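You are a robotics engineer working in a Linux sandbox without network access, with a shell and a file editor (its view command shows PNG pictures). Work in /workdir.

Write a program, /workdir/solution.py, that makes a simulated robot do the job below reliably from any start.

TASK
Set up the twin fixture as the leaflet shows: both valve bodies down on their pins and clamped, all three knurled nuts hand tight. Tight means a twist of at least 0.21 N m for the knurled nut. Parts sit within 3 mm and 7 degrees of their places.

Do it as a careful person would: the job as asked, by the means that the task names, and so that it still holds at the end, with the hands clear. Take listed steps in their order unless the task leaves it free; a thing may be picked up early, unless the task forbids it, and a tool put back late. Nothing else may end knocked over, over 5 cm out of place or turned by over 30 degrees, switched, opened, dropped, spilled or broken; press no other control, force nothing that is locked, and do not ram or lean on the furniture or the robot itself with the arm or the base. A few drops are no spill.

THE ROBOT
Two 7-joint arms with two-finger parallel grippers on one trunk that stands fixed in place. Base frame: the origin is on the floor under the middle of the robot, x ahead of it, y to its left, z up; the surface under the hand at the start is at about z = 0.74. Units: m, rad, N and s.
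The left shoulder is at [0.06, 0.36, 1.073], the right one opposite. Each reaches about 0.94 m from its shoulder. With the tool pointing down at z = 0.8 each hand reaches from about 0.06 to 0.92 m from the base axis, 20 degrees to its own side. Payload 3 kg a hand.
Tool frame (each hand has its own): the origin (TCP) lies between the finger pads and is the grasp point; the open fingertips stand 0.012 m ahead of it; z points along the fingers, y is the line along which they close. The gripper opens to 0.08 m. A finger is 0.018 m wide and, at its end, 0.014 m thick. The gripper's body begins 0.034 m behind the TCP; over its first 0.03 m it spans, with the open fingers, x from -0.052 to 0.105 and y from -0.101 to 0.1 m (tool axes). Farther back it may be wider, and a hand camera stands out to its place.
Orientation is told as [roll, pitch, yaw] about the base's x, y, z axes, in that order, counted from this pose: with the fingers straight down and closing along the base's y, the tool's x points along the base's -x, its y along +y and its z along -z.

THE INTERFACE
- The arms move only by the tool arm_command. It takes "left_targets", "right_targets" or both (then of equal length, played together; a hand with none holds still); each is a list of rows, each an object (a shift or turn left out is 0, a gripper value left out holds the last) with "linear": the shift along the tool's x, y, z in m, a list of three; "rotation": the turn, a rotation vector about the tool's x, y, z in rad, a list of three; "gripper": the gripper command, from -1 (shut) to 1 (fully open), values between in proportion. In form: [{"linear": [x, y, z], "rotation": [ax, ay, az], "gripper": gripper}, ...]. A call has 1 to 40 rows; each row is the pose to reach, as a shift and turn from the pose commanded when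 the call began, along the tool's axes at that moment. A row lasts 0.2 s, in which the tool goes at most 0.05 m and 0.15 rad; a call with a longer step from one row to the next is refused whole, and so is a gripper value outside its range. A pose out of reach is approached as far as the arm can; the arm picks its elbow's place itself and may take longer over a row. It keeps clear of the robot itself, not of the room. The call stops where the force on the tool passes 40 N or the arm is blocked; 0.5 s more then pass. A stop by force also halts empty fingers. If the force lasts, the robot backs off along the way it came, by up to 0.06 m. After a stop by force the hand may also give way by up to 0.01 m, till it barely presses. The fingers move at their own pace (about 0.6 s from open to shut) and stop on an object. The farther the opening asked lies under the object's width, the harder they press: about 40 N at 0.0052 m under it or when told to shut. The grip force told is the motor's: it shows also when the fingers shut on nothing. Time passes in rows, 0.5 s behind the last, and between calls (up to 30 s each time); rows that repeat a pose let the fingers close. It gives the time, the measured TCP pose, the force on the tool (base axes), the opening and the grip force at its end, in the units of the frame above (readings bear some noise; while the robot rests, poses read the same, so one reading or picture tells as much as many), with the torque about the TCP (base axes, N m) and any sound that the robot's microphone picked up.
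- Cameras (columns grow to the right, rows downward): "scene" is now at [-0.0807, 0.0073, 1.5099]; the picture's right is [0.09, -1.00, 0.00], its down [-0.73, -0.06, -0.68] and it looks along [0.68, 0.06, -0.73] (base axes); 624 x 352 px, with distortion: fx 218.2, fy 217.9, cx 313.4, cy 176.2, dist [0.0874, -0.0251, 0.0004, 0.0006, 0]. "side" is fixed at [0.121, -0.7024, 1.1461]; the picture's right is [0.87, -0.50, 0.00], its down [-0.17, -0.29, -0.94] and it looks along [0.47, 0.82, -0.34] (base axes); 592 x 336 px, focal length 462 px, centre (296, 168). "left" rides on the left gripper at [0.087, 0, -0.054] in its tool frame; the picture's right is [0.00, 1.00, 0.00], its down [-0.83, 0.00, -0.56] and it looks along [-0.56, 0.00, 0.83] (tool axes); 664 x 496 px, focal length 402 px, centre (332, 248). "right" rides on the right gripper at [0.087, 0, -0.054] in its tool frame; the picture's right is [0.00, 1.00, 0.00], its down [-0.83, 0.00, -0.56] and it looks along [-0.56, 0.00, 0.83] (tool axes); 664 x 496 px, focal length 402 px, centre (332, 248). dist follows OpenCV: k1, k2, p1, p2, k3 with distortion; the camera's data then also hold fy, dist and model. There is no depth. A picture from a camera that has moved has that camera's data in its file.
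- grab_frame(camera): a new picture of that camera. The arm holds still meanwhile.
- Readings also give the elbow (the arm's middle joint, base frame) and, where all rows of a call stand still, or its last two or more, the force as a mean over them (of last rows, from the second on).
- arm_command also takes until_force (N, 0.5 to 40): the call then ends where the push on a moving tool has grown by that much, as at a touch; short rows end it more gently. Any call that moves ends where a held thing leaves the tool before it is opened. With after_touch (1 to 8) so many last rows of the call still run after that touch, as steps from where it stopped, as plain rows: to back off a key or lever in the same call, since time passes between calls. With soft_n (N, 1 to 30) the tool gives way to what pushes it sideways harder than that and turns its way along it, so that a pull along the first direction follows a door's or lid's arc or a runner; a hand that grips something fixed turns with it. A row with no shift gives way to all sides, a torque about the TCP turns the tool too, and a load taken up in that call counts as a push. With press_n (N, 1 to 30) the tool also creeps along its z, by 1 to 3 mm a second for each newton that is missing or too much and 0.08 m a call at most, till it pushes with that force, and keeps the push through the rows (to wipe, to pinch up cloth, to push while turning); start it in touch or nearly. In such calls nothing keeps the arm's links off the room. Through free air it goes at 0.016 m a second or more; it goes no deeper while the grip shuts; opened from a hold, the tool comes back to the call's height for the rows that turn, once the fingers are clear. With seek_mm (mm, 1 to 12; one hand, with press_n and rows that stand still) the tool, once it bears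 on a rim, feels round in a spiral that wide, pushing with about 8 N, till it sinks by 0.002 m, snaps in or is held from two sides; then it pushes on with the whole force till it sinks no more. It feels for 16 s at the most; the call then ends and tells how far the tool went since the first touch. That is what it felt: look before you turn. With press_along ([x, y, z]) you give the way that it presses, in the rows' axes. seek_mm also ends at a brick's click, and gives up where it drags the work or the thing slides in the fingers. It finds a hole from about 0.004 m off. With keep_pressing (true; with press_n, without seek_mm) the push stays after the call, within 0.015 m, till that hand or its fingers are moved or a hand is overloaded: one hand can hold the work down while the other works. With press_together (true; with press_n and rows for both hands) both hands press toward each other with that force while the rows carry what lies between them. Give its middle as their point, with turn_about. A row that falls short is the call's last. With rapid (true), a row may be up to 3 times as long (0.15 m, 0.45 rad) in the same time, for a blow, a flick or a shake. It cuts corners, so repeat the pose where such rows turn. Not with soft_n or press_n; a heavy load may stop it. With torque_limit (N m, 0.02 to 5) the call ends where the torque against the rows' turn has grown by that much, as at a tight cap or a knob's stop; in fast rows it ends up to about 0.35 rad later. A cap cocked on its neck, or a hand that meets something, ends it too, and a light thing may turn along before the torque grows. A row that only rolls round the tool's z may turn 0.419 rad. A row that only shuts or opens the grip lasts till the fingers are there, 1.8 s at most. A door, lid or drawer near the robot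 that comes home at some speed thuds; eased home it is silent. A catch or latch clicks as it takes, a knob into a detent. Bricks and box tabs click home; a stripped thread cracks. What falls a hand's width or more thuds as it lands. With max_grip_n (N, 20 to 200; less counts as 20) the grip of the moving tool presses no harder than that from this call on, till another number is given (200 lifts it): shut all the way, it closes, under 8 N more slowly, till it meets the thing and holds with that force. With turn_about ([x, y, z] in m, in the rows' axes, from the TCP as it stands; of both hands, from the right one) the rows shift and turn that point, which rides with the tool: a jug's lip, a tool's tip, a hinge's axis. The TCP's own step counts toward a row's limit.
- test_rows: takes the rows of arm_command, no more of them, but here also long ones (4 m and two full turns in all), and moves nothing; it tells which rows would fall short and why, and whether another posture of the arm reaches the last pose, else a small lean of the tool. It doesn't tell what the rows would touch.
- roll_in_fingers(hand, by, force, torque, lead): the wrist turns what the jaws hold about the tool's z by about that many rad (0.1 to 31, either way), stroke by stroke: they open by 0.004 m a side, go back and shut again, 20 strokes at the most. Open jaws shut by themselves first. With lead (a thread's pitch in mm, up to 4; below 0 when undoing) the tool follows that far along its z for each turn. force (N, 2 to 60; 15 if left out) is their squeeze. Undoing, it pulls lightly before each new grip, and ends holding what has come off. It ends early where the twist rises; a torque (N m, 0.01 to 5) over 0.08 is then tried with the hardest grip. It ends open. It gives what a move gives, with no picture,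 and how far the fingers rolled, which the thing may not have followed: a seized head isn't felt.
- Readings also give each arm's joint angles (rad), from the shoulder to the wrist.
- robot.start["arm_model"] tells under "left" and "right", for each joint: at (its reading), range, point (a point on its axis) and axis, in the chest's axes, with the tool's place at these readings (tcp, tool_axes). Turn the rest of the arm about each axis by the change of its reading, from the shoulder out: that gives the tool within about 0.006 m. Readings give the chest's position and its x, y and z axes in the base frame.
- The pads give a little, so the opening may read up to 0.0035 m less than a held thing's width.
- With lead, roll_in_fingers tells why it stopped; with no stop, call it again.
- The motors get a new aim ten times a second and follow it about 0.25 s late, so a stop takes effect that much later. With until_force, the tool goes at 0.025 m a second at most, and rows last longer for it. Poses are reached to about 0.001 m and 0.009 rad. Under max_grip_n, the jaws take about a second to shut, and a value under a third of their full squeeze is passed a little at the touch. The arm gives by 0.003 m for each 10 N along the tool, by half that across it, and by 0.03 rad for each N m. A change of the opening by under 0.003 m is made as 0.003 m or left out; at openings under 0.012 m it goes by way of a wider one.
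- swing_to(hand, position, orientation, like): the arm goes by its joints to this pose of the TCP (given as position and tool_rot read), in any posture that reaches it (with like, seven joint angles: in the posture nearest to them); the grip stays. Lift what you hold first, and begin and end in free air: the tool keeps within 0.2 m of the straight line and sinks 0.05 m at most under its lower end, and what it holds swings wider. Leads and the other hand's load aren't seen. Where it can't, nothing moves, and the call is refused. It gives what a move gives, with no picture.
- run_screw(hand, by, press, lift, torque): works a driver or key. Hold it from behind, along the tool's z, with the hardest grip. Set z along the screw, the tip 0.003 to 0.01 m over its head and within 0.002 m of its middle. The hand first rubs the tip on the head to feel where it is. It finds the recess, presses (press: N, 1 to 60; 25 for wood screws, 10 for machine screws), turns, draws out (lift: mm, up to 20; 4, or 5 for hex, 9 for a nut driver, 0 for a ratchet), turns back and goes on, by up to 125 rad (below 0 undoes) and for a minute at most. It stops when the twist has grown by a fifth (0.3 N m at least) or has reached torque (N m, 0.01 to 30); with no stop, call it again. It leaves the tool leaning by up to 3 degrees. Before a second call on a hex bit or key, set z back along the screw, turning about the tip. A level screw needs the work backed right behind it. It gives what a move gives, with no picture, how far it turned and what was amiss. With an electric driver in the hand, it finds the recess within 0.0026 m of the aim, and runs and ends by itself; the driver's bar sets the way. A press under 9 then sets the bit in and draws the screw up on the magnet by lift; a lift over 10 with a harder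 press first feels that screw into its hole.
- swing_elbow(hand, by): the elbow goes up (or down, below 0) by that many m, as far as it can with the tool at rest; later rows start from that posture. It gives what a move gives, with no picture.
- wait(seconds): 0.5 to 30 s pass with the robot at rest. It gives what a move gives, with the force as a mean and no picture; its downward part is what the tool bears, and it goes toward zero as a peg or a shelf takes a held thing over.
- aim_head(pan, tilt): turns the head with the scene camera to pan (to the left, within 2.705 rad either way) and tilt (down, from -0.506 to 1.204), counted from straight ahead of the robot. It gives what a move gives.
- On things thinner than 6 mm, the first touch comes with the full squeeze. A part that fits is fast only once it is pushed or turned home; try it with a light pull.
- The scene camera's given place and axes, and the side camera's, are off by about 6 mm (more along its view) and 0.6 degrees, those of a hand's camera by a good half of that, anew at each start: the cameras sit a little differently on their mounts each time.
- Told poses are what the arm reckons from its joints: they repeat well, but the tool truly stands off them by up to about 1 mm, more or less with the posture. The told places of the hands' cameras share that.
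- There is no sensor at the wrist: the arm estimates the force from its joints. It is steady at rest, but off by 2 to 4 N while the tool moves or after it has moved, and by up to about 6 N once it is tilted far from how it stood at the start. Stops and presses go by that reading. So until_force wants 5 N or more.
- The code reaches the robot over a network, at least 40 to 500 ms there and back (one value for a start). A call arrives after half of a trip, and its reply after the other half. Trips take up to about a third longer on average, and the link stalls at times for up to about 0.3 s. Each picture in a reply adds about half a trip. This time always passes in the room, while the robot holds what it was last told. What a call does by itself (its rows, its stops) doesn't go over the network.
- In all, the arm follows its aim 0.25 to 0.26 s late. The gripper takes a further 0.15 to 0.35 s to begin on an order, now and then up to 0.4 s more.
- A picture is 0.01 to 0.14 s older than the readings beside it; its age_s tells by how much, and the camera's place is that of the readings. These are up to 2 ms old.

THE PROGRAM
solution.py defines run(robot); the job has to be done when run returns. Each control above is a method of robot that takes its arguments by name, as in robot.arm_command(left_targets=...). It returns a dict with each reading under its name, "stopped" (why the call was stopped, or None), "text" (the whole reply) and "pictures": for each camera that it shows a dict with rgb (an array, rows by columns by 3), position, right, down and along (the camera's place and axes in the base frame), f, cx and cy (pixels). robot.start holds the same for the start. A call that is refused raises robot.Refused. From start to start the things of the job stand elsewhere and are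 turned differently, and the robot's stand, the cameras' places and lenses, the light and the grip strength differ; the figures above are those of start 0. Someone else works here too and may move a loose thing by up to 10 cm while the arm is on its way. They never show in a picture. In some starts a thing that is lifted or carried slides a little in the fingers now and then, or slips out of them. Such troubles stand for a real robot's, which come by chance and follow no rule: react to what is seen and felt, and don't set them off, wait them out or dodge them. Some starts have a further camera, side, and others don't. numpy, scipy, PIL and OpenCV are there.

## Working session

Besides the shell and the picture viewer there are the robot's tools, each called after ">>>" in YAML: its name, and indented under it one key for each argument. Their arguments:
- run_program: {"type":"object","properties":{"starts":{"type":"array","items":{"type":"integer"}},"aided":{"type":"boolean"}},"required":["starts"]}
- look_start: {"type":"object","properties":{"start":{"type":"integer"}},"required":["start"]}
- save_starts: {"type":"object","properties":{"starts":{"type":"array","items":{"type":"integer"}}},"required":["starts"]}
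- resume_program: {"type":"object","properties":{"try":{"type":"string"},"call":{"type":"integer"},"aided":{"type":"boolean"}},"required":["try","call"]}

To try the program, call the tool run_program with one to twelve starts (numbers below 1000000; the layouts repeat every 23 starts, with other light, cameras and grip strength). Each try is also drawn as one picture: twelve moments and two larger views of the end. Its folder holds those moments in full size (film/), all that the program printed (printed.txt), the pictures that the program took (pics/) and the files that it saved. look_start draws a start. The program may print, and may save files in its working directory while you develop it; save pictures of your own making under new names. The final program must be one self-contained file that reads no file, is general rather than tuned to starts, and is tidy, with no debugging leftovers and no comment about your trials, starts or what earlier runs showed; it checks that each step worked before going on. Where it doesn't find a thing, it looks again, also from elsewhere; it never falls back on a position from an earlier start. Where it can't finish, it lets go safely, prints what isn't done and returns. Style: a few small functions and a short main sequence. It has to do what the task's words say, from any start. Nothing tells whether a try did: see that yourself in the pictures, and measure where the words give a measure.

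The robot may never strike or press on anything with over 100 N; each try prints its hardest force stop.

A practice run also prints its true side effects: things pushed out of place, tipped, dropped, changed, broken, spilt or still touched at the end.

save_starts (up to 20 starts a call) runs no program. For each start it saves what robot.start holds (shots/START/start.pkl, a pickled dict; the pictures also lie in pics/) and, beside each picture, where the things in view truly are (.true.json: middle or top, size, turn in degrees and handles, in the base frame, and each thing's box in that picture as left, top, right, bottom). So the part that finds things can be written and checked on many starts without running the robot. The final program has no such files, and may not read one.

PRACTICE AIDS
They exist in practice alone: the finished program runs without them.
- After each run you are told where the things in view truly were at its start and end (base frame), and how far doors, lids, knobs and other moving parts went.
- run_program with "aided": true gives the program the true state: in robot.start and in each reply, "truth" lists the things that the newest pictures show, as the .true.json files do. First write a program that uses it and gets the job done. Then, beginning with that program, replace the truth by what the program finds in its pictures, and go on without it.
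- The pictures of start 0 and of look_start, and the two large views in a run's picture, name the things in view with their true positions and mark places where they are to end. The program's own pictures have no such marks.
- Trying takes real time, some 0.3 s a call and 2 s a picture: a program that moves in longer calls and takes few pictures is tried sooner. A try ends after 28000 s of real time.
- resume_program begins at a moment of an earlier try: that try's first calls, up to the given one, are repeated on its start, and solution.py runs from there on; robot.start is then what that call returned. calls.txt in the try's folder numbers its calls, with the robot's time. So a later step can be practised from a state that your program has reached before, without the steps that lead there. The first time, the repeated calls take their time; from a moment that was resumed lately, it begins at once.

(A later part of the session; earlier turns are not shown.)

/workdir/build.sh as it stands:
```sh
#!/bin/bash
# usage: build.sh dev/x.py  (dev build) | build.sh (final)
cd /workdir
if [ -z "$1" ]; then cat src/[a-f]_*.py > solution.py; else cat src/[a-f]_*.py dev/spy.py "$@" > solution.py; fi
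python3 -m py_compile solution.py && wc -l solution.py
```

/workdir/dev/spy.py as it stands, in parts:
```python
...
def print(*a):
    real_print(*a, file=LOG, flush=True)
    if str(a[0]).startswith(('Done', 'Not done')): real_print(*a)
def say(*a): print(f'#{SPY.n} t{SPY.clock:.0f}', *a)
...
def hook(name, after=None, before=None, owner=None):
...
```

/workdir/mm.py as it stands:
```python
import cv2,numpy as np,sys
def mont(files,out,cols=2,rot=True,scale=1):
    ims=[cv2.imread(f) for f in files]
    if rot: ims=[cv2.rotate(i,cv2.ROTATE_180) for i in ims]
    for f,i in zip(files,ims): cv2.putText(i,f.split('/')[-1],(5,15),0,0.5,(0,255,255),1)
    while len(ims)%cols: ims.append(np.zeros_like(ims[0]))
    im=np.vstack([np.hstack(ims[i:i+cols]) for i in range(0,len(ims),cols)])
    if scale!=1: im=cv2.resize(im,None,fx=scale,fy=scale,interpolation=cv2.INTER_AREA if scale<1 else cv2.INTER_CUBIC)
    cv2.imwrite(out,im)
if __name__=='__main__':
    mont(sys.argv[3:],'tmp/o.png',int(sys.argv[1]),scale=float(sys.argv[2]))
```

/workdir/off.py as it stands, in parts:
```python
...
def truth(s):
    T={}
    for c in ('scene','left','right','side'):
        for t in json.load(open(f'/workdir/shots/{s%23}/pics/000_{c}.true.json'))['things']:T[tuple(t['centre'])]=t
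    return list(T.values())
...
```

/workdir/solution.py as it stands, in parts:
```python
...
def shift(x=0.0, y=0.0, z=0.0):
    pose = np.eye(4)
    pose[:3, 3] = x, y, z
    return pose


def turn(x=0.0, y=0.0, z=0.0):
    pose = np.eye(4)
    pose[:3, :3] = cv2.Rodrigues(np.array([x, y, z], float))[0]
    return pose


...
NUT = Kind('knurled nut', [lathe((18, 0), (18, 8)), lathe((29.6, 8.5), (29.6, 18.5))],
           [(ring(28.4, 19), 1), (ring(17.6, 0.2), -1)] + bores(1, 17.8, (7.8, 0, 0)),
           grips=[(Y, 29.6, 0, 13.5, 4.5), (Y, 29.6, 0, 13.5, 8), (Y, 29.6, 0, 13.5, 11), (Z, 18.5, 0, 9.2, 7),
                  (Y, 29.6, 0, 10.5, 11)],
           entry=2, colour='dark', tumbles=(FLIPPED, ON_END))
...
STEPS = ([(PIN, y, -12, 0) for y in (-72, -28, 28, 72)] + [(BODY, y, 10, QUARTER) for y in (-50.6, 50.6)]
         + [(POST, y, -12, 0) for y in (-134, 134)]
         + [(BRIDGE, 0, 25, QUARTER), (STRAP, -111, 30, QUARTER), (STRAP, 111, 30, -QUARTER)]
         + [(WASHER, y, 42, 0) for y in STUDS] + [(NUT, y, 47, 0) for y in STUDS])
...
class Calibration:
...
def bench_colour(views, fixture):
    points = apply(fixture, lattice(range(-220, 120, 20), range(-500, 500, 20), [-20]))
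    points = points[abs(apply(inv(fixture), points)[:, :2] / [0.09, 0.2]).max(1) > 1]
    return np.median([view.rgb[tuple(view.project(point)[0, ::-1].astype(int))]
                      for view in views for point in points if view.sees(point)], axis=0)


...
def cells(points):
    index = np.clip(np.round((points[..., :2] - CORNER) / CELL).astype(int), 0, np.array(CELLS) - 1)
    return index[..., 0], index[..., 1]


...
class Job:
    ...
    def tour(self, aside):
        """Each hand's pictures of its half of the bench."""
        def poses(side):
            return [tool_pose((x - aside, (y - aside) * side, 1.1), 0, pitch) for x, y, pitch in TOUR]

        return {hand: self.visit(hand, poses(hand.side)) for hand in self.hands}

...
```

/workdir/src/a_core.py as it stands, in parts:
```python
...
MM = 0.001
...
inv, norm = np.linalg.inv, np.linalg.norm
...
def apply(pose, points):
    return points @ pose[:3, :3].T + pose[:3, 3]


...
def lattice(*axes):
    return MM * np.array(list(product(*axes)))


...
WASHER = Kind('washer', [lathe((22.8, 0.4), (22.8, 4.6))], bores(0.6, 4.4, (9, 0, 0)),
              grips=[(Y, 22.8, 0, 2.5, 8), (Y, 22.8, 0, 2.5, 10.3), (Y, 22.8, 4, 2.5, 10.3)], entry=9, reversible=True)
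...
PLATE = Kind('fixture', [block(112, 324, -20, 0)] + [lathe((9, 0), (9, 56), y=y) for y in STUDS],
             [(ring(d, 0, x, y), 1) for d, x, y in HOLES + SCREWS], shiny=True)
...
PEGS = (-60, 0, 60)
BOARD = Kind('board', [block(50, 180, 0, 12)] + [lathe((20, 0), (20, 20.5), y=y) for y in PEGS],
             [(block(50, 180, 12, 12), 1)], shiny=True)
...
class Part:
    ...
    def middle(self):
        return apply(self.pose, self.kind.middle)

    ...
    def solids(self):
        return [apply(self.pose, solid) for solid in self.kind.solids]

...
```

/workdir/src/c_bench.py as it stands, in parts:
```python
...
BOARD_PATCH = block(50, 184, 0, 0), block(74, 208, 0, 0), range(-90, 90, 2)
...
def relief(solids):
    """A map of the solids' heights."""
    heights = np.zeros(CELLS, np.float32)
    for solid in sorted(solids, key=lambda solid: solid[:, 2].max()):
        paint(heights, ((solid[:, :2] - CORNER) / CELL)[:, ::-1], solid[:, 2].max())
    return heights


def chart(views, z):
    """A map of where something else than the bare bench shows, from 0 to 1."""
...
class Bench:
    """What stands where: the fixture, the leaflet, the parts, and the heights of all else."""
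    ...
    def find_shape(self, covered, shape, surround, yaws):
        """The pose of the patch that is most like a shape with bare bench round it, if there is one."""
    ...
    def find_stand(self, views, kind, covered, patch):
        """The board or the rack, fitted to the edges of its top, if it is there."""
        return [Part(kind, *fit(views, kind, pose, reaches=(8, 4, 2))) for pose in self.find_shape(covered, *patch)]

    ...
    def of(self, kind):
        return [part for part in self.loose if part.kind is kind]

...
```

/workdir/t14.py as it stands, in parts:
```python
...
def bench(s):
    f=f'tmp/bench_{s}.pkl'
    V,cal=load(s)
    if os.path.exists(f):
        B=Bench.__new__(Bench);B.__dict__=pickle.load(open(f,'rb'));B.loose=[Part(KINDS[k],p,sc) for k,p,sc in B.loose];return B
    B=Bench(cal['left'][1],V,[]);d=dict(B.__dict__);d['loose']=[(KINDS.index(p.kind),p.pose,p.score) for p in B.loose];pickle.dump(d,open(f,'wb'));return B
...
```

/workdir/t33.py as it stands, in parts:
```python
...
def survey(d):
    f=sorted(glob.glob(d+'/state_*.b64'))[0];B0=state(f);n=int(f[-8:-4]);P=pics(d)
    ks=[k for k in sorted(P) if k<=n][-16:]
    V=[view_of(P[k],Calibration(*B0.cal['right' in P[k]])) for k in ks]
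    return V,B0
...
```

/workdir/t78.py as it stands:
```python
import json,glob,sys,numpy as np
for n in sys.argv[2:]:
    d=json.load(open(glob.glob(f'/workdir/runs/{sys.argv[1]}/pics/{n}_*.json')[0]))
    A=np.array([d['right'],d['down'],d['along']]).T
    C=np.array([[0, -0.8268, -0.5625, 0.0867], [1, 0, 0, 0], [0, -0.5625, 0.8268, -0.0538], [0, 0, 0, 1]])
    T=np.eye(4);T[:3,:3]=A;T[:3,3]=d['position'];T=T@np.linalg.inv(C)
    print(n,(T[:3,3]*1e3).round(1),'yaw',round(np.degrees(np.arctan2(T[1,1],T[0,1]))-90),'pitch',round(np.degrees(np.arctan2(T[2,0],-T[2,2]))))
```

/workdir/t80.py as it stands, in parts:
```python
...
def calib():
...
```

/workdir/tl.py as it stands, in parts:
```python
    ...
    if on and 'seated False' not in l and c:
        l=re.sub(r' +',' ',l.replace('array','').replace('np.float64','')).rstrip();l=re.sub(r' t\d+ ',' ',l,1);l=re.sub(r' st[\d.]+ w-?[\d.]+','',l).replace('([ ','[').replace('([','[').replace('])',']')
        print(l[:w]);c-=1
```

```bash
cd /workdir && cat > t81.py <<'EOF'
# board fit vs truth
from t33 import *
def meas(d):
    V,B0=survey(d);c=np.array([t['centre'] for t in truth(int(d.split('start')[1])) if 'washer' in t['name']])
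    B=Bench.__new__(Bench);B.fixture=B0.fixture;B.z=B0.z;B.area=B0.area
    plate=relief(Part(PLATE,B.fixture).solids[:1]);cov=chart(V,B.z+9*MM)*(plate==0)
    rough=B.find_shape(cov,*BOARD_PATCH);b=B.find_stand(V,BOARD,cov,BOARD_PATCH)
    if not b:return d,'NONE'
    def err(pose):
        P=apply(pose,lattice([0],PEGS,[0]))[:,:2];return round(max(norm(P-x[:2],axis=1).min() for x in c)*1e3,1) if len(c) else -1
    P=apply(b[0].pose,lattice([0],PEGS,[0]))[:,:2];W=[w for w in B0.of(WASHER) if w.score>0.45]
    return d[5:],len(c),'rough',err(rough[0]),'fit',err(b[0].pose),'sc',round(b[0].score,2),'vs seen',[round(norm(P-w.middle[:2],axis=1).min()*1e3,1) for w in W]
if __name__=='__main__':
    for r in Pool(2).map(meas,sys.argv[1:]):print(*r)
EOF
time python3 t81.py runs/02[2347]_start* | sed 's/np.float64//g' | awk '{print}' | sort -k6 -n -r | head -50 | cut -c1-100
```

```text
027_start150 3 rough 4.8 fit 2.7 sc 0.93 vs seen [(0.6), (0.5), (0.8)]
027_start140 3 rough 3.6 fit 2.6 sc 0.96 vs seen [(0.3), (0.3)]
024_start140 3 rough 3.6 fit 2.5 sc 0.94 vs seen [(0.6), (0.6)]
027_start136 3 rough 2.0 fit 2.3 sc 0.88 vs seen [(1.0)]
023_start131 3 rough 3.2 fit 2.3 sc 0.71 vs seen [(1.0)]
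023_start122 3 rough 4.0 fit 2.3 sc 0.78 vs seen [(1.0), (0.9)]
024_start139 3 rough 2.2 fit 2.0 sc 0.87 vs seen [(0.5)]
027_start146 3 rough 2.6 fit 1.8 sc 0.82 vs seen [(0.2), (1.0)]
027_start148 3 rough 2.5 fit 1.6 sc 0.68 vs seen [(1.8)]
024_start151 3 rough 1.5 fit 1.6 sc 0.99 vs seen [(0.1), (0.2)]
022_start119 3 rough 2.3 fit 1.6 sc 0.85 vs seen [(1.0)]
024_start142 3 rough 2.3 fit 1.5 sc 0.87 vs seen [(0.7), (1.4)]
022_start117 3 rough 2.0 fit 1.5 sc 0.97 vs seen [(0.1), (0.1)]
027_start149 3 rough 1.5 fit 1.4 sc 0.82 vs seen []
024_start136 3 rough 2.0 fit 1.4 sc 0.88 vs seen []
023_start128 3 rough 3.1 fit 1.4 sc 0.97 vs seen [(0.2), (0.2), (1.3)]
023_start126 3 rough 2.2 fit 1.4 sc 0.75 vs seen []
024_start128 3 rough 3.1 fit 1.3 sc 0.97 vs seen [(0.3), (0.4), (0.3)]
023_start130 3 rough 1.2 fit 1.3 sc 0.93 vs seen [(0.6), (0.7), (1.9)]
022_start120 3 rough 0.4 fit 1.3 sc 0.9 vs seen []
022_start107 3 rough 1.2 fit 1.3 sc 0.89 vs seen [(0.5)]
024_start137 3 rough 2.2 fit 1.2 sc 0.96 vs seen [(0.7)]
023_start134 3 rough 4.2 fit 1.2 sc 0.63 vs seen []
022_start112 3 rough 2.6 fit 1.2 sc 0.88 vs seen [(0.8)]
024_start135 3 rough 1.8 fit 1.0 sc 0.82 vs seen []
023_start127 3 rough 3.0 fit 1.0 sc 0.8 vs seen [(0.9), (0.5), (1.4)]
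023_start123 3 rough 2.6 fit 1.0 sc 0.43 vs seen [(0.9), (1.2)]
022_start115 3 rough 0.8 fit 1.0 sc 0.96 vs seen [(0.5), (1.4)]
027_start145 3 rough 2.1 fit 0.9 sc 0.82 vs seen []
027_start144 3 rough 1.4 fit 0.9 sc 0.94 vs seen [(0.7), (1.3)]
027_start143 3 rough 0.4 fit 0.9 sc 0.87 vs seen [(1.3)]
023_start132 3 rough 0.9 fit 0.9 sc 0.86 vs seen []
022_start110 3 rough 1.5 fit 0.9 sc 0.94 vs seen [(0.5), (0.1)]
027_start147 3 rough 2.3 fit 0.8 sc 0.9 vs seen [(0.9), (0.7)]
024_start138 3 rough 2.0 fit 0.8 sc 0.96 vs seen [(1.5), (0.6)]
024_start133 3 rough 1.5 fit 0.8 sc 0.98 vs seen [(0.5), (0.6), (0.2)]
023_start124 3 rough 2.2 fit 0.8 sc 0.87 vs seen []
022_start113 3 rough 2.1 fit 0.8 sc 0.82 vs seen []
027_start138 3 rough 2.0 fit 0.7 sc 0.97 vs seen [(0.8), (0.6)]
024_start123 3 rough 1.6 fit 0.7 sc 0.51 vs seen [(0.5), (0.7)]
022_start121 3 rough 1.4 fit 0.7 sc 0.89 vs seen [(0.8)]
022_start118 3 rough 1.0 fit 0.7 sc 0.94 vs seen [(0.9)]
022_start116 3 rough 0.2 fit 0.7 sc 0.84 vs seen []
023_start125 3 rough 1.6 fit 0.6 sc 0.94 vs seen [(0.7)]
022_start114 3 rough 1.0 fit 0.6 sc 0.91 vs seen [(0.7), (0.6), (0.9)]
027_start152 3 rough 2.0 fit 0.5 sc 0.94 vs seen [(0.7), (0.3), (0.8)]
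024_start141 3 rough 1.0 fit 0.5 sc 0.93 vs seen []
023_start129 3 rough 2.0 fit 0.4 sc 0.98 vs seen [(0.4)]
real	4m13.192s
user	8m9.335s
sys	0m4.604s
```

```bash
cd /workdir && grep -c "grip missed" runs/0{19,22,23,24,27}_*/log.txt | grep -v ":0"; grep -h "not where\|in the way" runs/0{19,22,23,24,27}_*/log.txt | sort | uniq -c; for s in 157 158 163; do echo == $s; python3 t78.py 030_start$s $(ls runs/030_start$s/pics | grep png | grep -v 000_ | sed -n 17,40p | cut -d_ -f1) | tr '\n' ';' | sed 's/  */ /g'; echo; done
```

```text
runs/019_start102/log.txt:1
runs/019_start105/log.txt:1
runs/019_start110/log.txt:3
runs/022_start112/log.txt:1
runs/022_start115/log.txt:1
runs/023_start123/log.txt:1
runs/023_start128/log.txt:1
runs/023_start130/log.txt:1
runs/024_start133/log.txt:1
runs/024_start136/log.txt:1
runs/027_start136/log.txt:1
runs/027_start144/log.txt:1
runs/027_start147/log.txt:1
runs/027_start149/log.txt:1
      2 bridge clamp: it is not where it was seen
      4 heel post: something is in the way
      9 locating pin: it is not where it was seen
      1 locating pin: something is in the way
      1 strap clamp: it is not where it was seen
      1 washer: it is not where it was seen
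== 157
048 [784. 53.3 837.4] yaw -75 pitch -10;057 [727.4 76.6 932.1] yaw 29 pitch 20;060 [699.2 89.1 931.4] yaw -28 pitch 20;062 [735.7 73. 931.8] yaw -86 pitch 20;066 [467.6 421.5 837.6] yaw -30 pitch 0;073 [689.6 27.9 809.2] yaw -75 pitch 0;077 [689.1 27.5 842.4] yaw -75 pitch 0;081 [592.7 446.6 837.1] yaw -75 pitch 5;087 [690.1 71.7 807.1] yaw -60 pitch 5;091 [689.5 70.9 841.4] yaw -60 pitch 5;095 [629.5 490.1 839.1] yaw -46 pitch 0;101 [691. 127.9 807.6] yaw -75 pitch 0;105 [688.4 127.6 841.3] yaw -75 pitch 0;110 [798.7 -16.5 811.5] yaw 40 pitch -8;123 [569.1 -53.1 817.7] yaw -78 pitch -25;128 [567.8 -53.5 932. ] yaw 29 pitch 20;130 [568.5 -52.7 931.2] yaw -29 pitch 20;132 [569.2 -52.8 932. ] yaw -86 pitch 20;137 [563.7 -62.1 816.9] yaw 24 pitch -30;144 [640.3 -14.5 798.1] yaw -225 pitch 60;152 [646.2 -19.1 856.4] yaw -105 pitch 0;157 [689.4 172. 809.5] yaw -60 pitch 0;161 [689.7 171.3 845.4] yaw -60 pitch 0;165 [533.6 150.7 818.5] yaw -18 pitch 0;
== 158
049 [763.3 64.6 837.1] yaw -14 pitch 0;056 [640.8 -70.3 809.8] yaw -120 pitch 0;061 [640.9 -71.6 844.2] yaw -120 pitch 0;064 [756.2 187.8 836.6] yaw -30 pitch 5;071 [640.7 -27.6 808.5] yaw -60 pitch 5;075 [640.7 -28.2 841.7] yaw -60 pitch 5;079 [591.2 344.3 837.5] yaw -45 pitch 0;086 [640.4 28.7 809.4] yaw -75 pitch 0;090 [640. 28.7 845.1] yaw -75 pitch 0;094 [634.7 442.4 834.9] yaw -60 pitch 0;102 [633.9 442.1 931.5] yaw 29 pitch 20;104 [633.7 442.8 932.1] yaw -29 pitch 20;107 [634.1 442.4 931.7] yaw -86 pitch 20;111 [689.5 463.1 816.5] yaw 20 pitch -25;120 [ 591.6 -124.1 796.2] yaw -135 pitch 65;128 [ 596.5 -121.3 856.7] yaw 75 pitch 0;134 [640.1 71.3 809.9] yaw 75 pitch 0;138 [641.4 70.3 842.2] yaw 75 pitch 0;141 [459.2 32.4 819.1] yaw 3 pitch 0;147 [639.8 -51.8 812.6] yaw 90 pitch 0;152 [640.3 -50.7 848.8] yaw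 90 pitch 0;155 [473.1 208.6 820. ] yaw -225 pitch 0;161 [641. 50.9 811.8] yaw -270 pitch 0;165 [640.9 49. 845.7] yaw 90 pitch 0;
== 163
047 [495.9 5.1 837.5] yaw -90 pitch 0;058 [520.8 -27.3 931.9] yaw 29 pitch 20;060 [520. -27.4 931.9] yaw -29 pitch 20;063 [520.9 -26. 931.8] yaw -86 pitch 20;067 [508. -8.1 836.8] yaw -29 pitch 0;073 [ 590. -121.4 809.1] yaw -90 pitch 0;078 [ 589.8 -121.9 844.5] yaw -90 pitch -2;082 [774. 210.7 838. ] yaw -60 pitch 0;090 [757.2 213.4 931.4] yaw 29 pitch 20;092 [741.9 217.3 932.3] yaw -29 pitch 20;094 [771.8 211.8 931.3] yaw -86 pitch 20;098 [748.7 283.2 837.3] yaw -46 pitch 0;104 [591.3 -78.6 808.8] yaw -90 pitch 0;109 [589. -77.2 844.6] yaw -90 pitch 0;113 [794.2 280.4 816.6] yaw -88 pitch -30;120 [ 541.7 -105.1 798.2] yaw -135 pitch 60;126 [545.6 -98.8 853.8] yaw -75 pitch 0;132 [589.6 -22.6 808.9] yaw -75 pitch 0;137 [590.2 -22.2 842.6] yaw -75 pitch 0;141 [496.9 75.8 817.3] yaw 0 pitch -25;148 [ 540.9 -104.8 796.3] yaw -135 pitch 65;156 [ 547.1 -100.4 855.8] yaw 0 pitch 0;161 [590.3 22.4 808.7] yaw 75 pitch 0;166 [590.8 21.4 842.7] yaw 75 pitch 0;
```

```bash
cd /workdir && grep -h -B3 -A3 "grip missed" runs/0{19,22,23,24,27}_*/log.txt | grep -v "seated\|feel\|in hand\|^--\|search" | sed 's/array//g; s/  */ /g' | cut -c1-200; python3 mm.py 3 0.7 runs/030_start157/pics/{048,057}_left.png runs/030_start158/pics/{094,102}_left.png runs/030_start163/pics/{082,090}_left.png
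```

```text
#35 t65 survey [540.5 0.4 760.2 0. 0. -0.2] [([ 0.4, -1.6, -8.2, -0.2, -0.1, -0.2]), ([-2.2, -0.1, -4.1, 0.1, -0.1, -0.1])] [-0.1 2.9 -0.2 0. 0. -0.2] leaflet 20 [('loca', 4), ('valv', 2), ('heel', 2)
#36 t65 locating pin left c0.6 w8 (0.717,0.308,0.037) y-30 p-0 st0.578 w0.3 -> (0.540,-0.072,0.045) y-60 p-0 st0.564 w0.5
#38 t88 located [-2.1 -0.5 0. ] 0.0deg sc 0.95 loose 17 
locating pin: the grip missed
#74 t168 locating pin ROUGH STOPOVER left c50.9 w33 (0.664,0.203,0.013) y-50 p-0 st0.548 w0.2 -> (0.432,0.277,0.013) y-50 p-0 st0.314 w0.1
#76 t201 located [-0.2 -0.2 0. ] 0.9deg sc 0.69 loose 14 
locating pin: the grip missed
#769 t1389 locating pin ROUGH STOPOVER left c60.4 w32 (0.781,0.332,0.013) y-170 p17 st0.596 w-2.1 -> (0.684,0.441,0.013) y-170 p17 st0.506 w-2.3
#771 t1423 UNSEEN [0. 0. 0.] 0.0deg sc 0.84 loose 16 
locating pin: the grip missed
#1036 t1931 locating pin left c1.2 w8 (0.596,-0.048,0.053) y1 p-1 st0.589 w1.4 -> (0.641,0.071,0.043) y-45 p10 st0.601 w0.5
#1038 t1943 located [ 1.9 -0.3 0. ] 0.9deg sc 0.85 loose 14 
locating pin: the grip missed
#1050 t1961 locating pin left c1.6 w8 (0.594,-0.048,0.053) y-13 p-7 st0.572 w1.2 -> (0.641,0.071,0.043) y-45 p10 st0.601 w0.5
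#1052 t1974 located [ 2.4 -0.9 0. ] 2.1deg sc 0.84 loose 14 
locating pin: the grip missed
#210 t490 washer left c6.8 w23 (0.684,0.180,0.027) y-96 p3 st0.590 w-0.6 -> (0.639,0.109,0.075) y-90 p-45 st0.514 w-0.4
#212 t510 UNSEEN [0. 0. 0.] 0.0deg sc 0.80 loose 4 
washer: the grip missed
#189 t447 strap clamp left c0.6 w26 (0.480,-0.060,0.014) y180 p-0 st0.518 w-1.6 -> (0.640,0.211,0.064) y-90 p-0 st0.514 w-0.5
#191 t454 located [0.1 0.5 0. ] 0.1deg sc 0.61 loose 7 
strap clamp: the grip missed
#35 t62 survey [589.8 49.7 760.5 0. 0. -0. ] [([-1. , -1.7, 2.5, 0.2, 0.1, 0.5]), ([-0.3, 2.2, -8.2, 0.2, 0.1, -0. ])] [-0.7 -2. -0.3 0. 0. 0. ] leaflet 20 [('loca', 4), ('valv', 2), ('heel', 2), ('br
#36 t62 locating pin left c0.9 w8 (0.455,-0.058,0.037) y-90 p-0 st0.495 w0.0 -> (0.590,-0.022,0.045) y-75 p-0 st0.571 w0.1
#38 t90 located [-0.8 0.8 0. ] 0.0deg sc 0.86 loose 17 
locating pin: the grip missed
#74 t175 locating pin ROUGH STOPOVER left c50.8 w32 (0.664,0.203,0.013) y-50 p-0 st0.547 w0.2 -> (0.472,0.237,0.013) y-50 p-0 st0.360 w0.2
#76 t208 located [ 0.2 -0.5 0. ] 1.1deg sc 0.81 loose 14 
locating pin: the grip missed
#269 t963 knurled nut right c0.0 w30 (0.501,-0.174,0.018) y75 p-0 st0.406 w0.1 -> (0.590,0.155,0.093) y90 p-0 st0.652 w0.0
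#271 t967 located [-0.3 -0.6 0. ] 0.0deg sc 0.70 loose 1 
knurled nut: the grip missed
#150 t392 strap clamp right c0.4 w26 (0.441,-0.374,0.014) y96 p-0 st0.314 w0.9 -> (0.641,-0.112,0.064) y90 p-0 st0.547 w0.4
#152 t397 located [ 0. -0.2 0. ] 0.0deg sc 0.87 loose 8 
strap clamp: the grip missed
#99 t239 valve body right c0.6 w50 (0.581,0.005,0.018) y29 p-0 st0.558 w-0.9 -> (0.740,-0.100,0.048) y90 p-0 st0.645 w0.4
#101 t246 located [-0.4 0.1 0. ] 0.2deg sc 0.98 loose 13 
valve body: the grip missed
#35 t66 survey [741. -49.7 759.9 0. 0. 0.2] [([-2.6, -0.1, 2.3, -0.1, -0.1, -0.2]), ([-3.3, -3.5, 6.1, 0.1, -0.1, 0.2])] [ 1. -0.9 -0.4 0. 0. 0.2] leaflet 20 [('loca', 4), ('valv', 2), ('heel', 2), ('
#37 t101 locating pin right c4.0 w8 (0.837,-0.105,0.037) y-180 p10 st0.705 w2.0 -> (0.742,-0.121,0.045) y45 p10 st0.672 w-0.3
#39 t109 located [-1.7 -0.3 0. ] 0.0deg sc 0.90 loose 17 
locating pin: the grip missed
#86 t233 locating pin left c0.7 w8 (0.596,0.049,0.057) y0 p-0 st0.536 w1.3 -> (0.640,0.071,0.045) y-120 p-0 st0.566 w-0.8
#88 t240 UNSEEN [0. 0. 0.] 0.0deg sc 1.00 loose 14 
locating pin: the grip missed
#148 t344 bridge clamp right c1.8 w26 (0.853,-0.410,0.017) y23 p-10 st0.687 w-0.3 -> (0.689,0.049,0.062) y90 p-10 st0.648 w0.2
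#150 t350 located [-0.3 0.7 0. ] 0.3deg sc 0.98 loose 9 
bridge clamp: the grip missed
#48 t114 locating pin left c1.0 w8 (0.712,0.303,0.037) y-45 p5 st0.587 w0.1 -> (0.690,0.072,0.045) y-60 p5 st0.624 w0.2
#50 t118 located [-0.5 1.3 0. ] 0.0deg sc 0.87 loose 16 
locating pin: the grip missed
```

View /workdir/tmp/o.png

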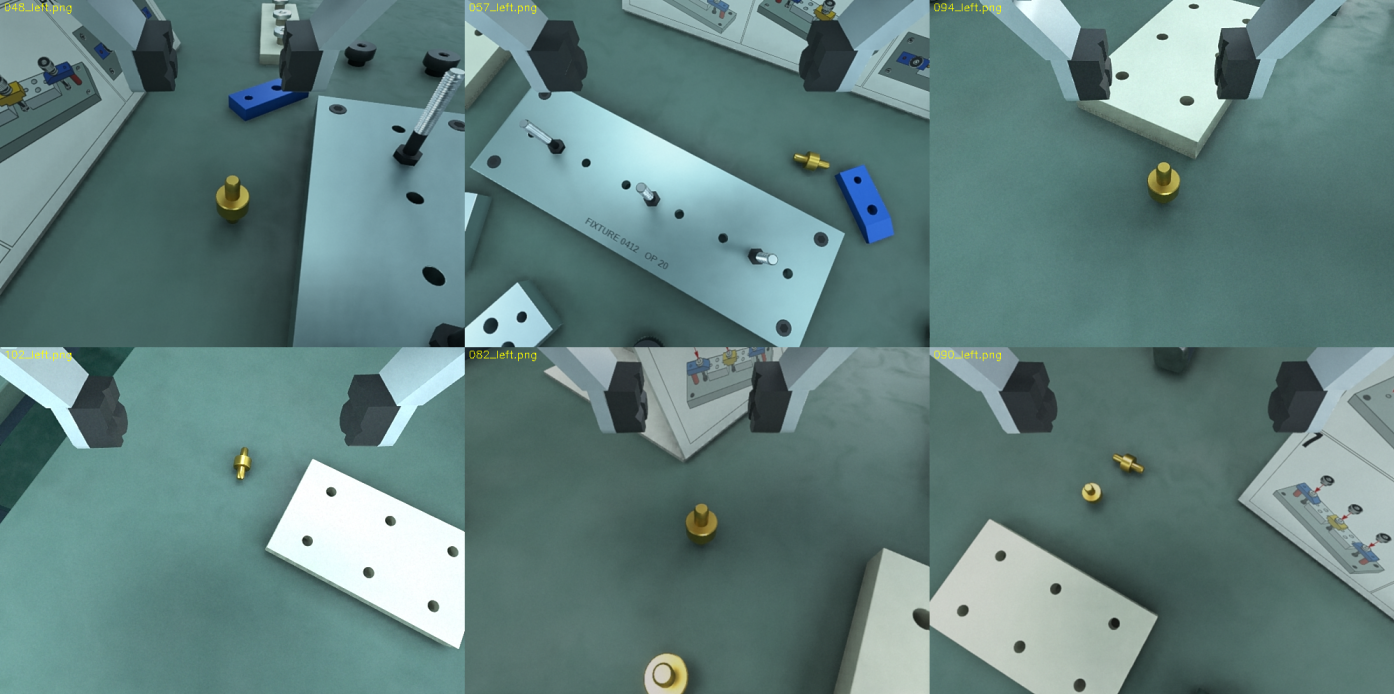

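```bash
cd /workdir && cat > t82.py <<'EOF'
exec(open('t80.py').read().split('V,C,fx=')[0])
V,C,fx=calib()
body='''

# ---- DEV: resume with 13 parts seated
CAL = %r
FX = np.array(%r)
STALE = %s
class Stop(BaseException): pass
def survey(self):
    for h in self.hands:
        h.calibration = Calibration(*map(np.array, CAL[h.name])); h.pose = h.calibration.base @ h.pose
    seats = [Part(kind, FX @ shift(0, y * MM, z * MM) @ turn(z=yaw)) for kind, y, z, yaw in STEPS]
    B = self.bench = Bench(FX, sum(self.tour(0).values(), []), seats[:13]); B.placed = self.placed
    if STALE:
        m = (B.ground > B.z + 0.011) & (B.ground < B.z + 0.0215); m[:, cells(np.array([0.7, -0.02, 0]))[1]:] = False
        g = np.where(m, B.ground, 0); B.ground = np.maximum(np.where(m, B.z, B.ground), np.roll(g, -16, 0)).astype(np.float32)
        B.loose = [p for p in B.loose if p.kind is not WASHER] + [Part(WASHER, shift(0.725, -0.142, B.z + 0.012), 0.6)]
    say('washers', [(p.middle * 1e3, p.score) for p in B.of(WASHER)])
    return True
Job.survey = survey
real_install = Job.install
def install(self, seat):
    if len(self.placed) < 13: return True
    if seat.kind is NUT: raise Stop()
    return real_install(self, seat)
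Job.install = install
hook('map_again', lambda r, j: say('   MAP AGAIN', [(p.middle * 1e3, p.score) for p in j.bench.of(WASHER)]), owner=Job)
spy_run = run
def run(robot):
    robot.start['pictures'] = {n: robot.grab_frame(camera=n)['pictures'][n] for n in ('left', 'right')}
    try: spy_run(robot)
    except Stop: real_print('washers done')
'''
cal={n:[c.mount.tolist(),c.base.tolist(),c.bench_colour.tolist()] for n,c in C.items()}
open('dev/res_a.py','w').write(body%(cal,fx.tolist(),False));open('dev/res_b.py','w').write(body%(cal,fx.tolist(),True))
EOF
python3 t82.py; cp solution.py tmp/final_v14.py; ./build.sh dev/res_a.py
```

```text
1566 solution.py
```

>>> resume_program:
  try: "030_start164"
  call: 279

```text
start 164: the program ran to its end; ended at 820 s after 45 calls; force stops 0; side effects: none; picture: runs/031_start164/film.png
truly, at the start (base frame, m): locating pin middle [0.51, 0.284, 0.749], turned 89.0 degrees; locating pin middle [0.432, 0.403, 0.757], turned -5.0 degrees; locating pin middle [0.771, 0.496, 0.757], turned -5.0 degrees; locating pin middle [0.432, 0.294, 0.757], turned 10.0 degrees; heel post middle [0.454, 0.235, 0.764], turned 6.0 degrees; valve body middle [0.445, 0.664, 0.75], turned -165.0 degrees; strap clamp middle [0.541, -0.038, 0.746], turned -33.0 degrees; heel post middle [0.542, 0.618, 0.764], turned 75.0 degrees; valve body middle [0.43, 0.153, 0.75], turned 166.0 degrees; strap clamp middle [0.426, 0.001, 0.746], turned -131.0 degrees; bridge clamp middle [0.51, -0.141, 0.748], turned -167.0 degrees; thick washer middle [0.783, -0.073, 0.763], turned -122.0 degrees; thick washer middle [0.751, -0.124, 0.763], turned -122.0 degrees; thick washer middle [0.72, -0.175, 0.763], turned -122.0 degrees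; knurled nut middle [0.438, -0.268, 0.749], turned -90.0 degrees; knurled nut middle [0.735, -0.272, 0.749], turned 54.0 degrees
truly, at the end (base frame, m): locating pin middle [0.59, 0.272, 0.765], turned -16.0 degrees; locating pin middle [0.59, 0.172, 0.765], turned -22.0 degrees; locating pin middle [0.59, 0.228, 0.765], turned 9.0 degrees; locating pin middle [0.59, 0.128, 0.765], turned -47.0 degrees; heel post middle [0.59, 0.066, 0.772], turned -9.0 degrees; valve body middle [0.591, 0.25, 0.78], turned 90.0 degrees; strap clamp middle [0.591, 0.089, 0.796], turned 90.0 degrees; heel post middle [0.59, 0.334, 0.772], turned 7.0 degrees; valve body middle [0.59, 0.149, 0.78], turned 90.0 degrees; strap clamp middle [0.591, 0.311, 0.796], turned -90.0 degrees; bridge clamp middle [0.59, 0.2, 0.793], turned -90.0 degrees; thick washer middle [0.59, 0.199, 0.804], turned -105.0 degrees; thick washer middle [0.59, 0.095, 0.804], turned -90.0 degrees; thick washer middle [0.591, 0.304, 0.804], turned 174.0 degrees; knurled nut middle [0.438, -0.268, 0.749], turned -90.0 degrees; knurled nut middle [0.735, -0.272, 0.749], turned 54.0 degrees
washers done
```

```bash
cd /workdir && sed 's/array//g; s/  */ /g' runs/031_start164/log.txt | cut -c1-200; ./build.sh dev/res_b.py
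```

```text
#18 t737 washers [(([ 698.6, -135. , 742.5]), np.float64(0.6975429480381761))]
#19 t737 washer STOPOVER right c5.5 w23 (0.699,-0.135,0.013) y149 p-0 st0.600 w1.5 -> (0.589,-0.081,0.013) y75 p-0 st0.523 w0.0
#21 t766 located [-0.5 0.1 0. ] 0.0deg sc 0.63 loose 4 
#26 t778 in hand [-0.1 -0.2 0. ] [-0. -0.9 0. ] sc 0.62 w 21.6 
#27 t781 feel False [ 0.5 -0.7 0.1] F [-1.9, -0.1, 5.9]
#31 t790 washer left c1.5 w23 (0.589,-0.081,0.013) y-90 p-0 st0.612 w-0.1 -> (0.590,0.303,0.080) y-45 p-0 st0.448 w0.1
#33 t798 located [ 0.1 -0.2 0. ] 0.0deg sc 0.78 loose 4 
#39 t813 in hand [0.1 0. 0.1] [-0. -0.9 -0. ] sc 0.81 w 21.2 
#40 t817 feel False [ 0.4 0.6 -2.7] F [-1.0, -0.1, 1.1]
#43 t819 seated True [-0.3 0.5 -0. ] 0.77 
#43 t819 end
1566 solution.py
```

>>> resume_program:
  try: "030_start164"
  call: 288

```text
start 164: the program ran to its end; ended at 1029 s after 102 calls; force stops 0; side effects: none; picture: runs/032_start164/film.png
truly, at the start (base frame, m): locating pin middle [0.51, 0.284, 0.749], turned 89.0 degrees; locating pin middle [0.432, 0.403, 0.757], turned -5.0 degrees; locating pin middle [0.771, 0.496, 0.757], turned -5.0 degrees; locating pin middle [0.432, 0.294, 0.757], turned 10.0 degrees; heel post middle [0.454, 0.235, 0.764], turned 6.0 degrees; valve body middle [0.445, 0.664, 0.75], turned -165.0 degrees; strap clamp middle [0.541, -0.038, 0.746], turned -33.0 degrees; heel post middle [0.542, 0.618, 0.764], turned 75.0 degrees; valve body middle [0.43, 0.153, 0.75], turned 166.0 degrees; strap clamp middle [0.426, 0.001, 0.746], turned -131.0 degrees; bridge clamp middle [0.51, -0.141, 0.748], turned -167.0 degrees; thick washer middle [0.783, -0.073, 0.763], turned -122.0 degrees; thick washer middle [0.751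, -0.124, 0.763], turned -122.0 degrees; thick washer middle [0.72, -0.175, 0.763], turned -122.0 degrees; knurled nut middle [0.438, -0.268, 0.749], turned -90.0 degrees; knurled nut middle [0.735, -0.272, 0.749], turned 54.0 degrees
truly, at the end (base frame, m): locating pin middle [0.59, 0.172, 0.765], turned -22.0 degrees; heel post middle [0.59, 0.066, 0.772], turned -9.0 degrees; valve body middle [0.591, 0.25, 0.78], turned 90.0 degrees; strap clamp middle [0.591, 0.089, 0.796], turned 90.0 degrees; heel post middle [0.59, 0.334, 0.772], turned 7.0 degrees; valve body middle [0.59, 0.149, 0.78], turned 90.0 degrees; strap clamp middle [0.591, 0.311, 0.796], turned -90.0 degrees; bridge clamp middle [0.59, 0.2, 0.793], turned -90.0 degrees; thick washer middle [0.59, 0.199, 0.804], turned -105.0 degrees; thick washer middle [0.59, 0.095, 0.804], turned -90.0 degrees; thick washer middle [0.591, 0.304, 0.804], turned -117.0 degrees; knurled nut middle [0.438, -0.268, 0.749], turned -90.0 degrees; knurled nut middle [0.735, -0.272, 0.749], turned 54.0 degrees; knurled nut middle [0.386, -0.114, 0.749], turned -140.0 degrees; pin stand middle [0.63, 0.515, 0.749], turned -90.0 degrees; leaflet middle [0.835, 0.237, 0.873], turned -102.0 degrees
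washers done
```

```bash
cd /workdir && sed 's/array//g; s/  */ /g; s/np.float64//g' runs/032_start164/log.txt | grep -v "seated False" | cut -c1-190
```

```text
#18 t780 washers [(([ 725. , -142. , 754.5]), 0.6)]
#19 t780 washer STOPOVER right c8.2 w23 (0.725,-0.142,0.025) y30 p-0 st0.620 w-0.6 -> (0.634,0.149,0.033) y-180 p-0 st0.685 w1.6
#21 t808 located [-5.1 -5.4 0. ] 0.0deg sc 0.53 loose 4 
washer: something is in the way
#29 t822 stray []
#29 t822 search -> False [(([ 724.1, -144.2, 754.5]), 0.68, 1)] TRUE []
#30 t822 washer STOPOVER right c8.2 w23 (0.724,-0.144,0.025) y46 p-0 st0.619 w-0.3 -> (0.634,0.149,0.033) y-180 p-0 st0.685 w1.6
washer: it is not where it was seen
#40 t863 stray []
#40 t863 search -> False [(([ 724.4, -144.2, 754.5]), 0.65, 1)] TRUE []
#41 t863 washer ROUGH STOPOVER right c47.2 w23 (0.721,-0.149,0.026) y60 p-0 st0.615 w-0.0 -> (0.666,-0.086,0.013) y60 p-0 st0.588 w-0.2
#43 t881 located [-1.7 -6.7 0. ] 0.0deg sc 0.53 loose 4 
washer: the grip missed
#66 t925 MAP AGAIN [(([ 727.7, -142.6, 742.5]), (0.7365373873126486))]
#72 t952 stray [(([ 138.3, -341.1, -18.1]), 0.87, 0)]
#72 t952 search -> False [(([ 727.4, -142.5, 742.1]), 0.87, 1)] TRUE []
#73 t952 washer STOPOVER right c6.6 w23 (0.724,-0.140,0.013) y148 p-0 st0.622 w1.5 -> (0.630,-0.117,0.013) y75 p-0 st0.544 w0.1
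#75 t972 located [-0.4 0.4 0.4] 0.0deg sc 0.66 loose 4 
#80 t984 in hand [0.1 0.5 0.1] [ 0. -0.7 0. ] sc 0.71 w 21.2 
#81 t986 feel True [ 1. -0.3 0.5] F [-0.2, 1.6, -1.8]
#85 t995 washer left c1.5 w23 (0.629,-0.121,0.013) y-90 p-0 st0.667 w-0.1 -> (0.590,0.303,0.080) y-45 p-0 st0.448 w0.1
#87 t1003 located [0.9 1. 0.4] 0.0deg sc 0.83 loose 4 
#93 t1020 in hand [ 0.3 -0.2 0.1] [ 0. -0.4 0. ] sc 0.80 w 21.2 
#94 t1023 feel True [0.9 1.1 6.7] F [-0.7, 1.0, -0.9]
#96 t1024 in hand [-0. -0. 0.] [-0. -0.1 0. ] sc 0.81 w 21.2 
#97 t1026 feel False [ 0.5 0.7 -3.2] F [0.6, -0.6, 0.4]
#100 t1029 seated True [ 0. -0.3 0. ] 0.77 
#100 t1029 end
```

```bash
cd /workdir; rm -rf tmp/src_v15; cp -r src tmp/src_v15; ./build.sh; cp solution.py tmp/final_v15.py; awk 'length>120' solution.py; grep -n -i -E "open\(|pickle|truth|DEV|spy" solution.py; md5sum solution.py
```

```text
1472 solution.py
c450e92e6a31af0adca3e41ad41782d9  solution.py
```

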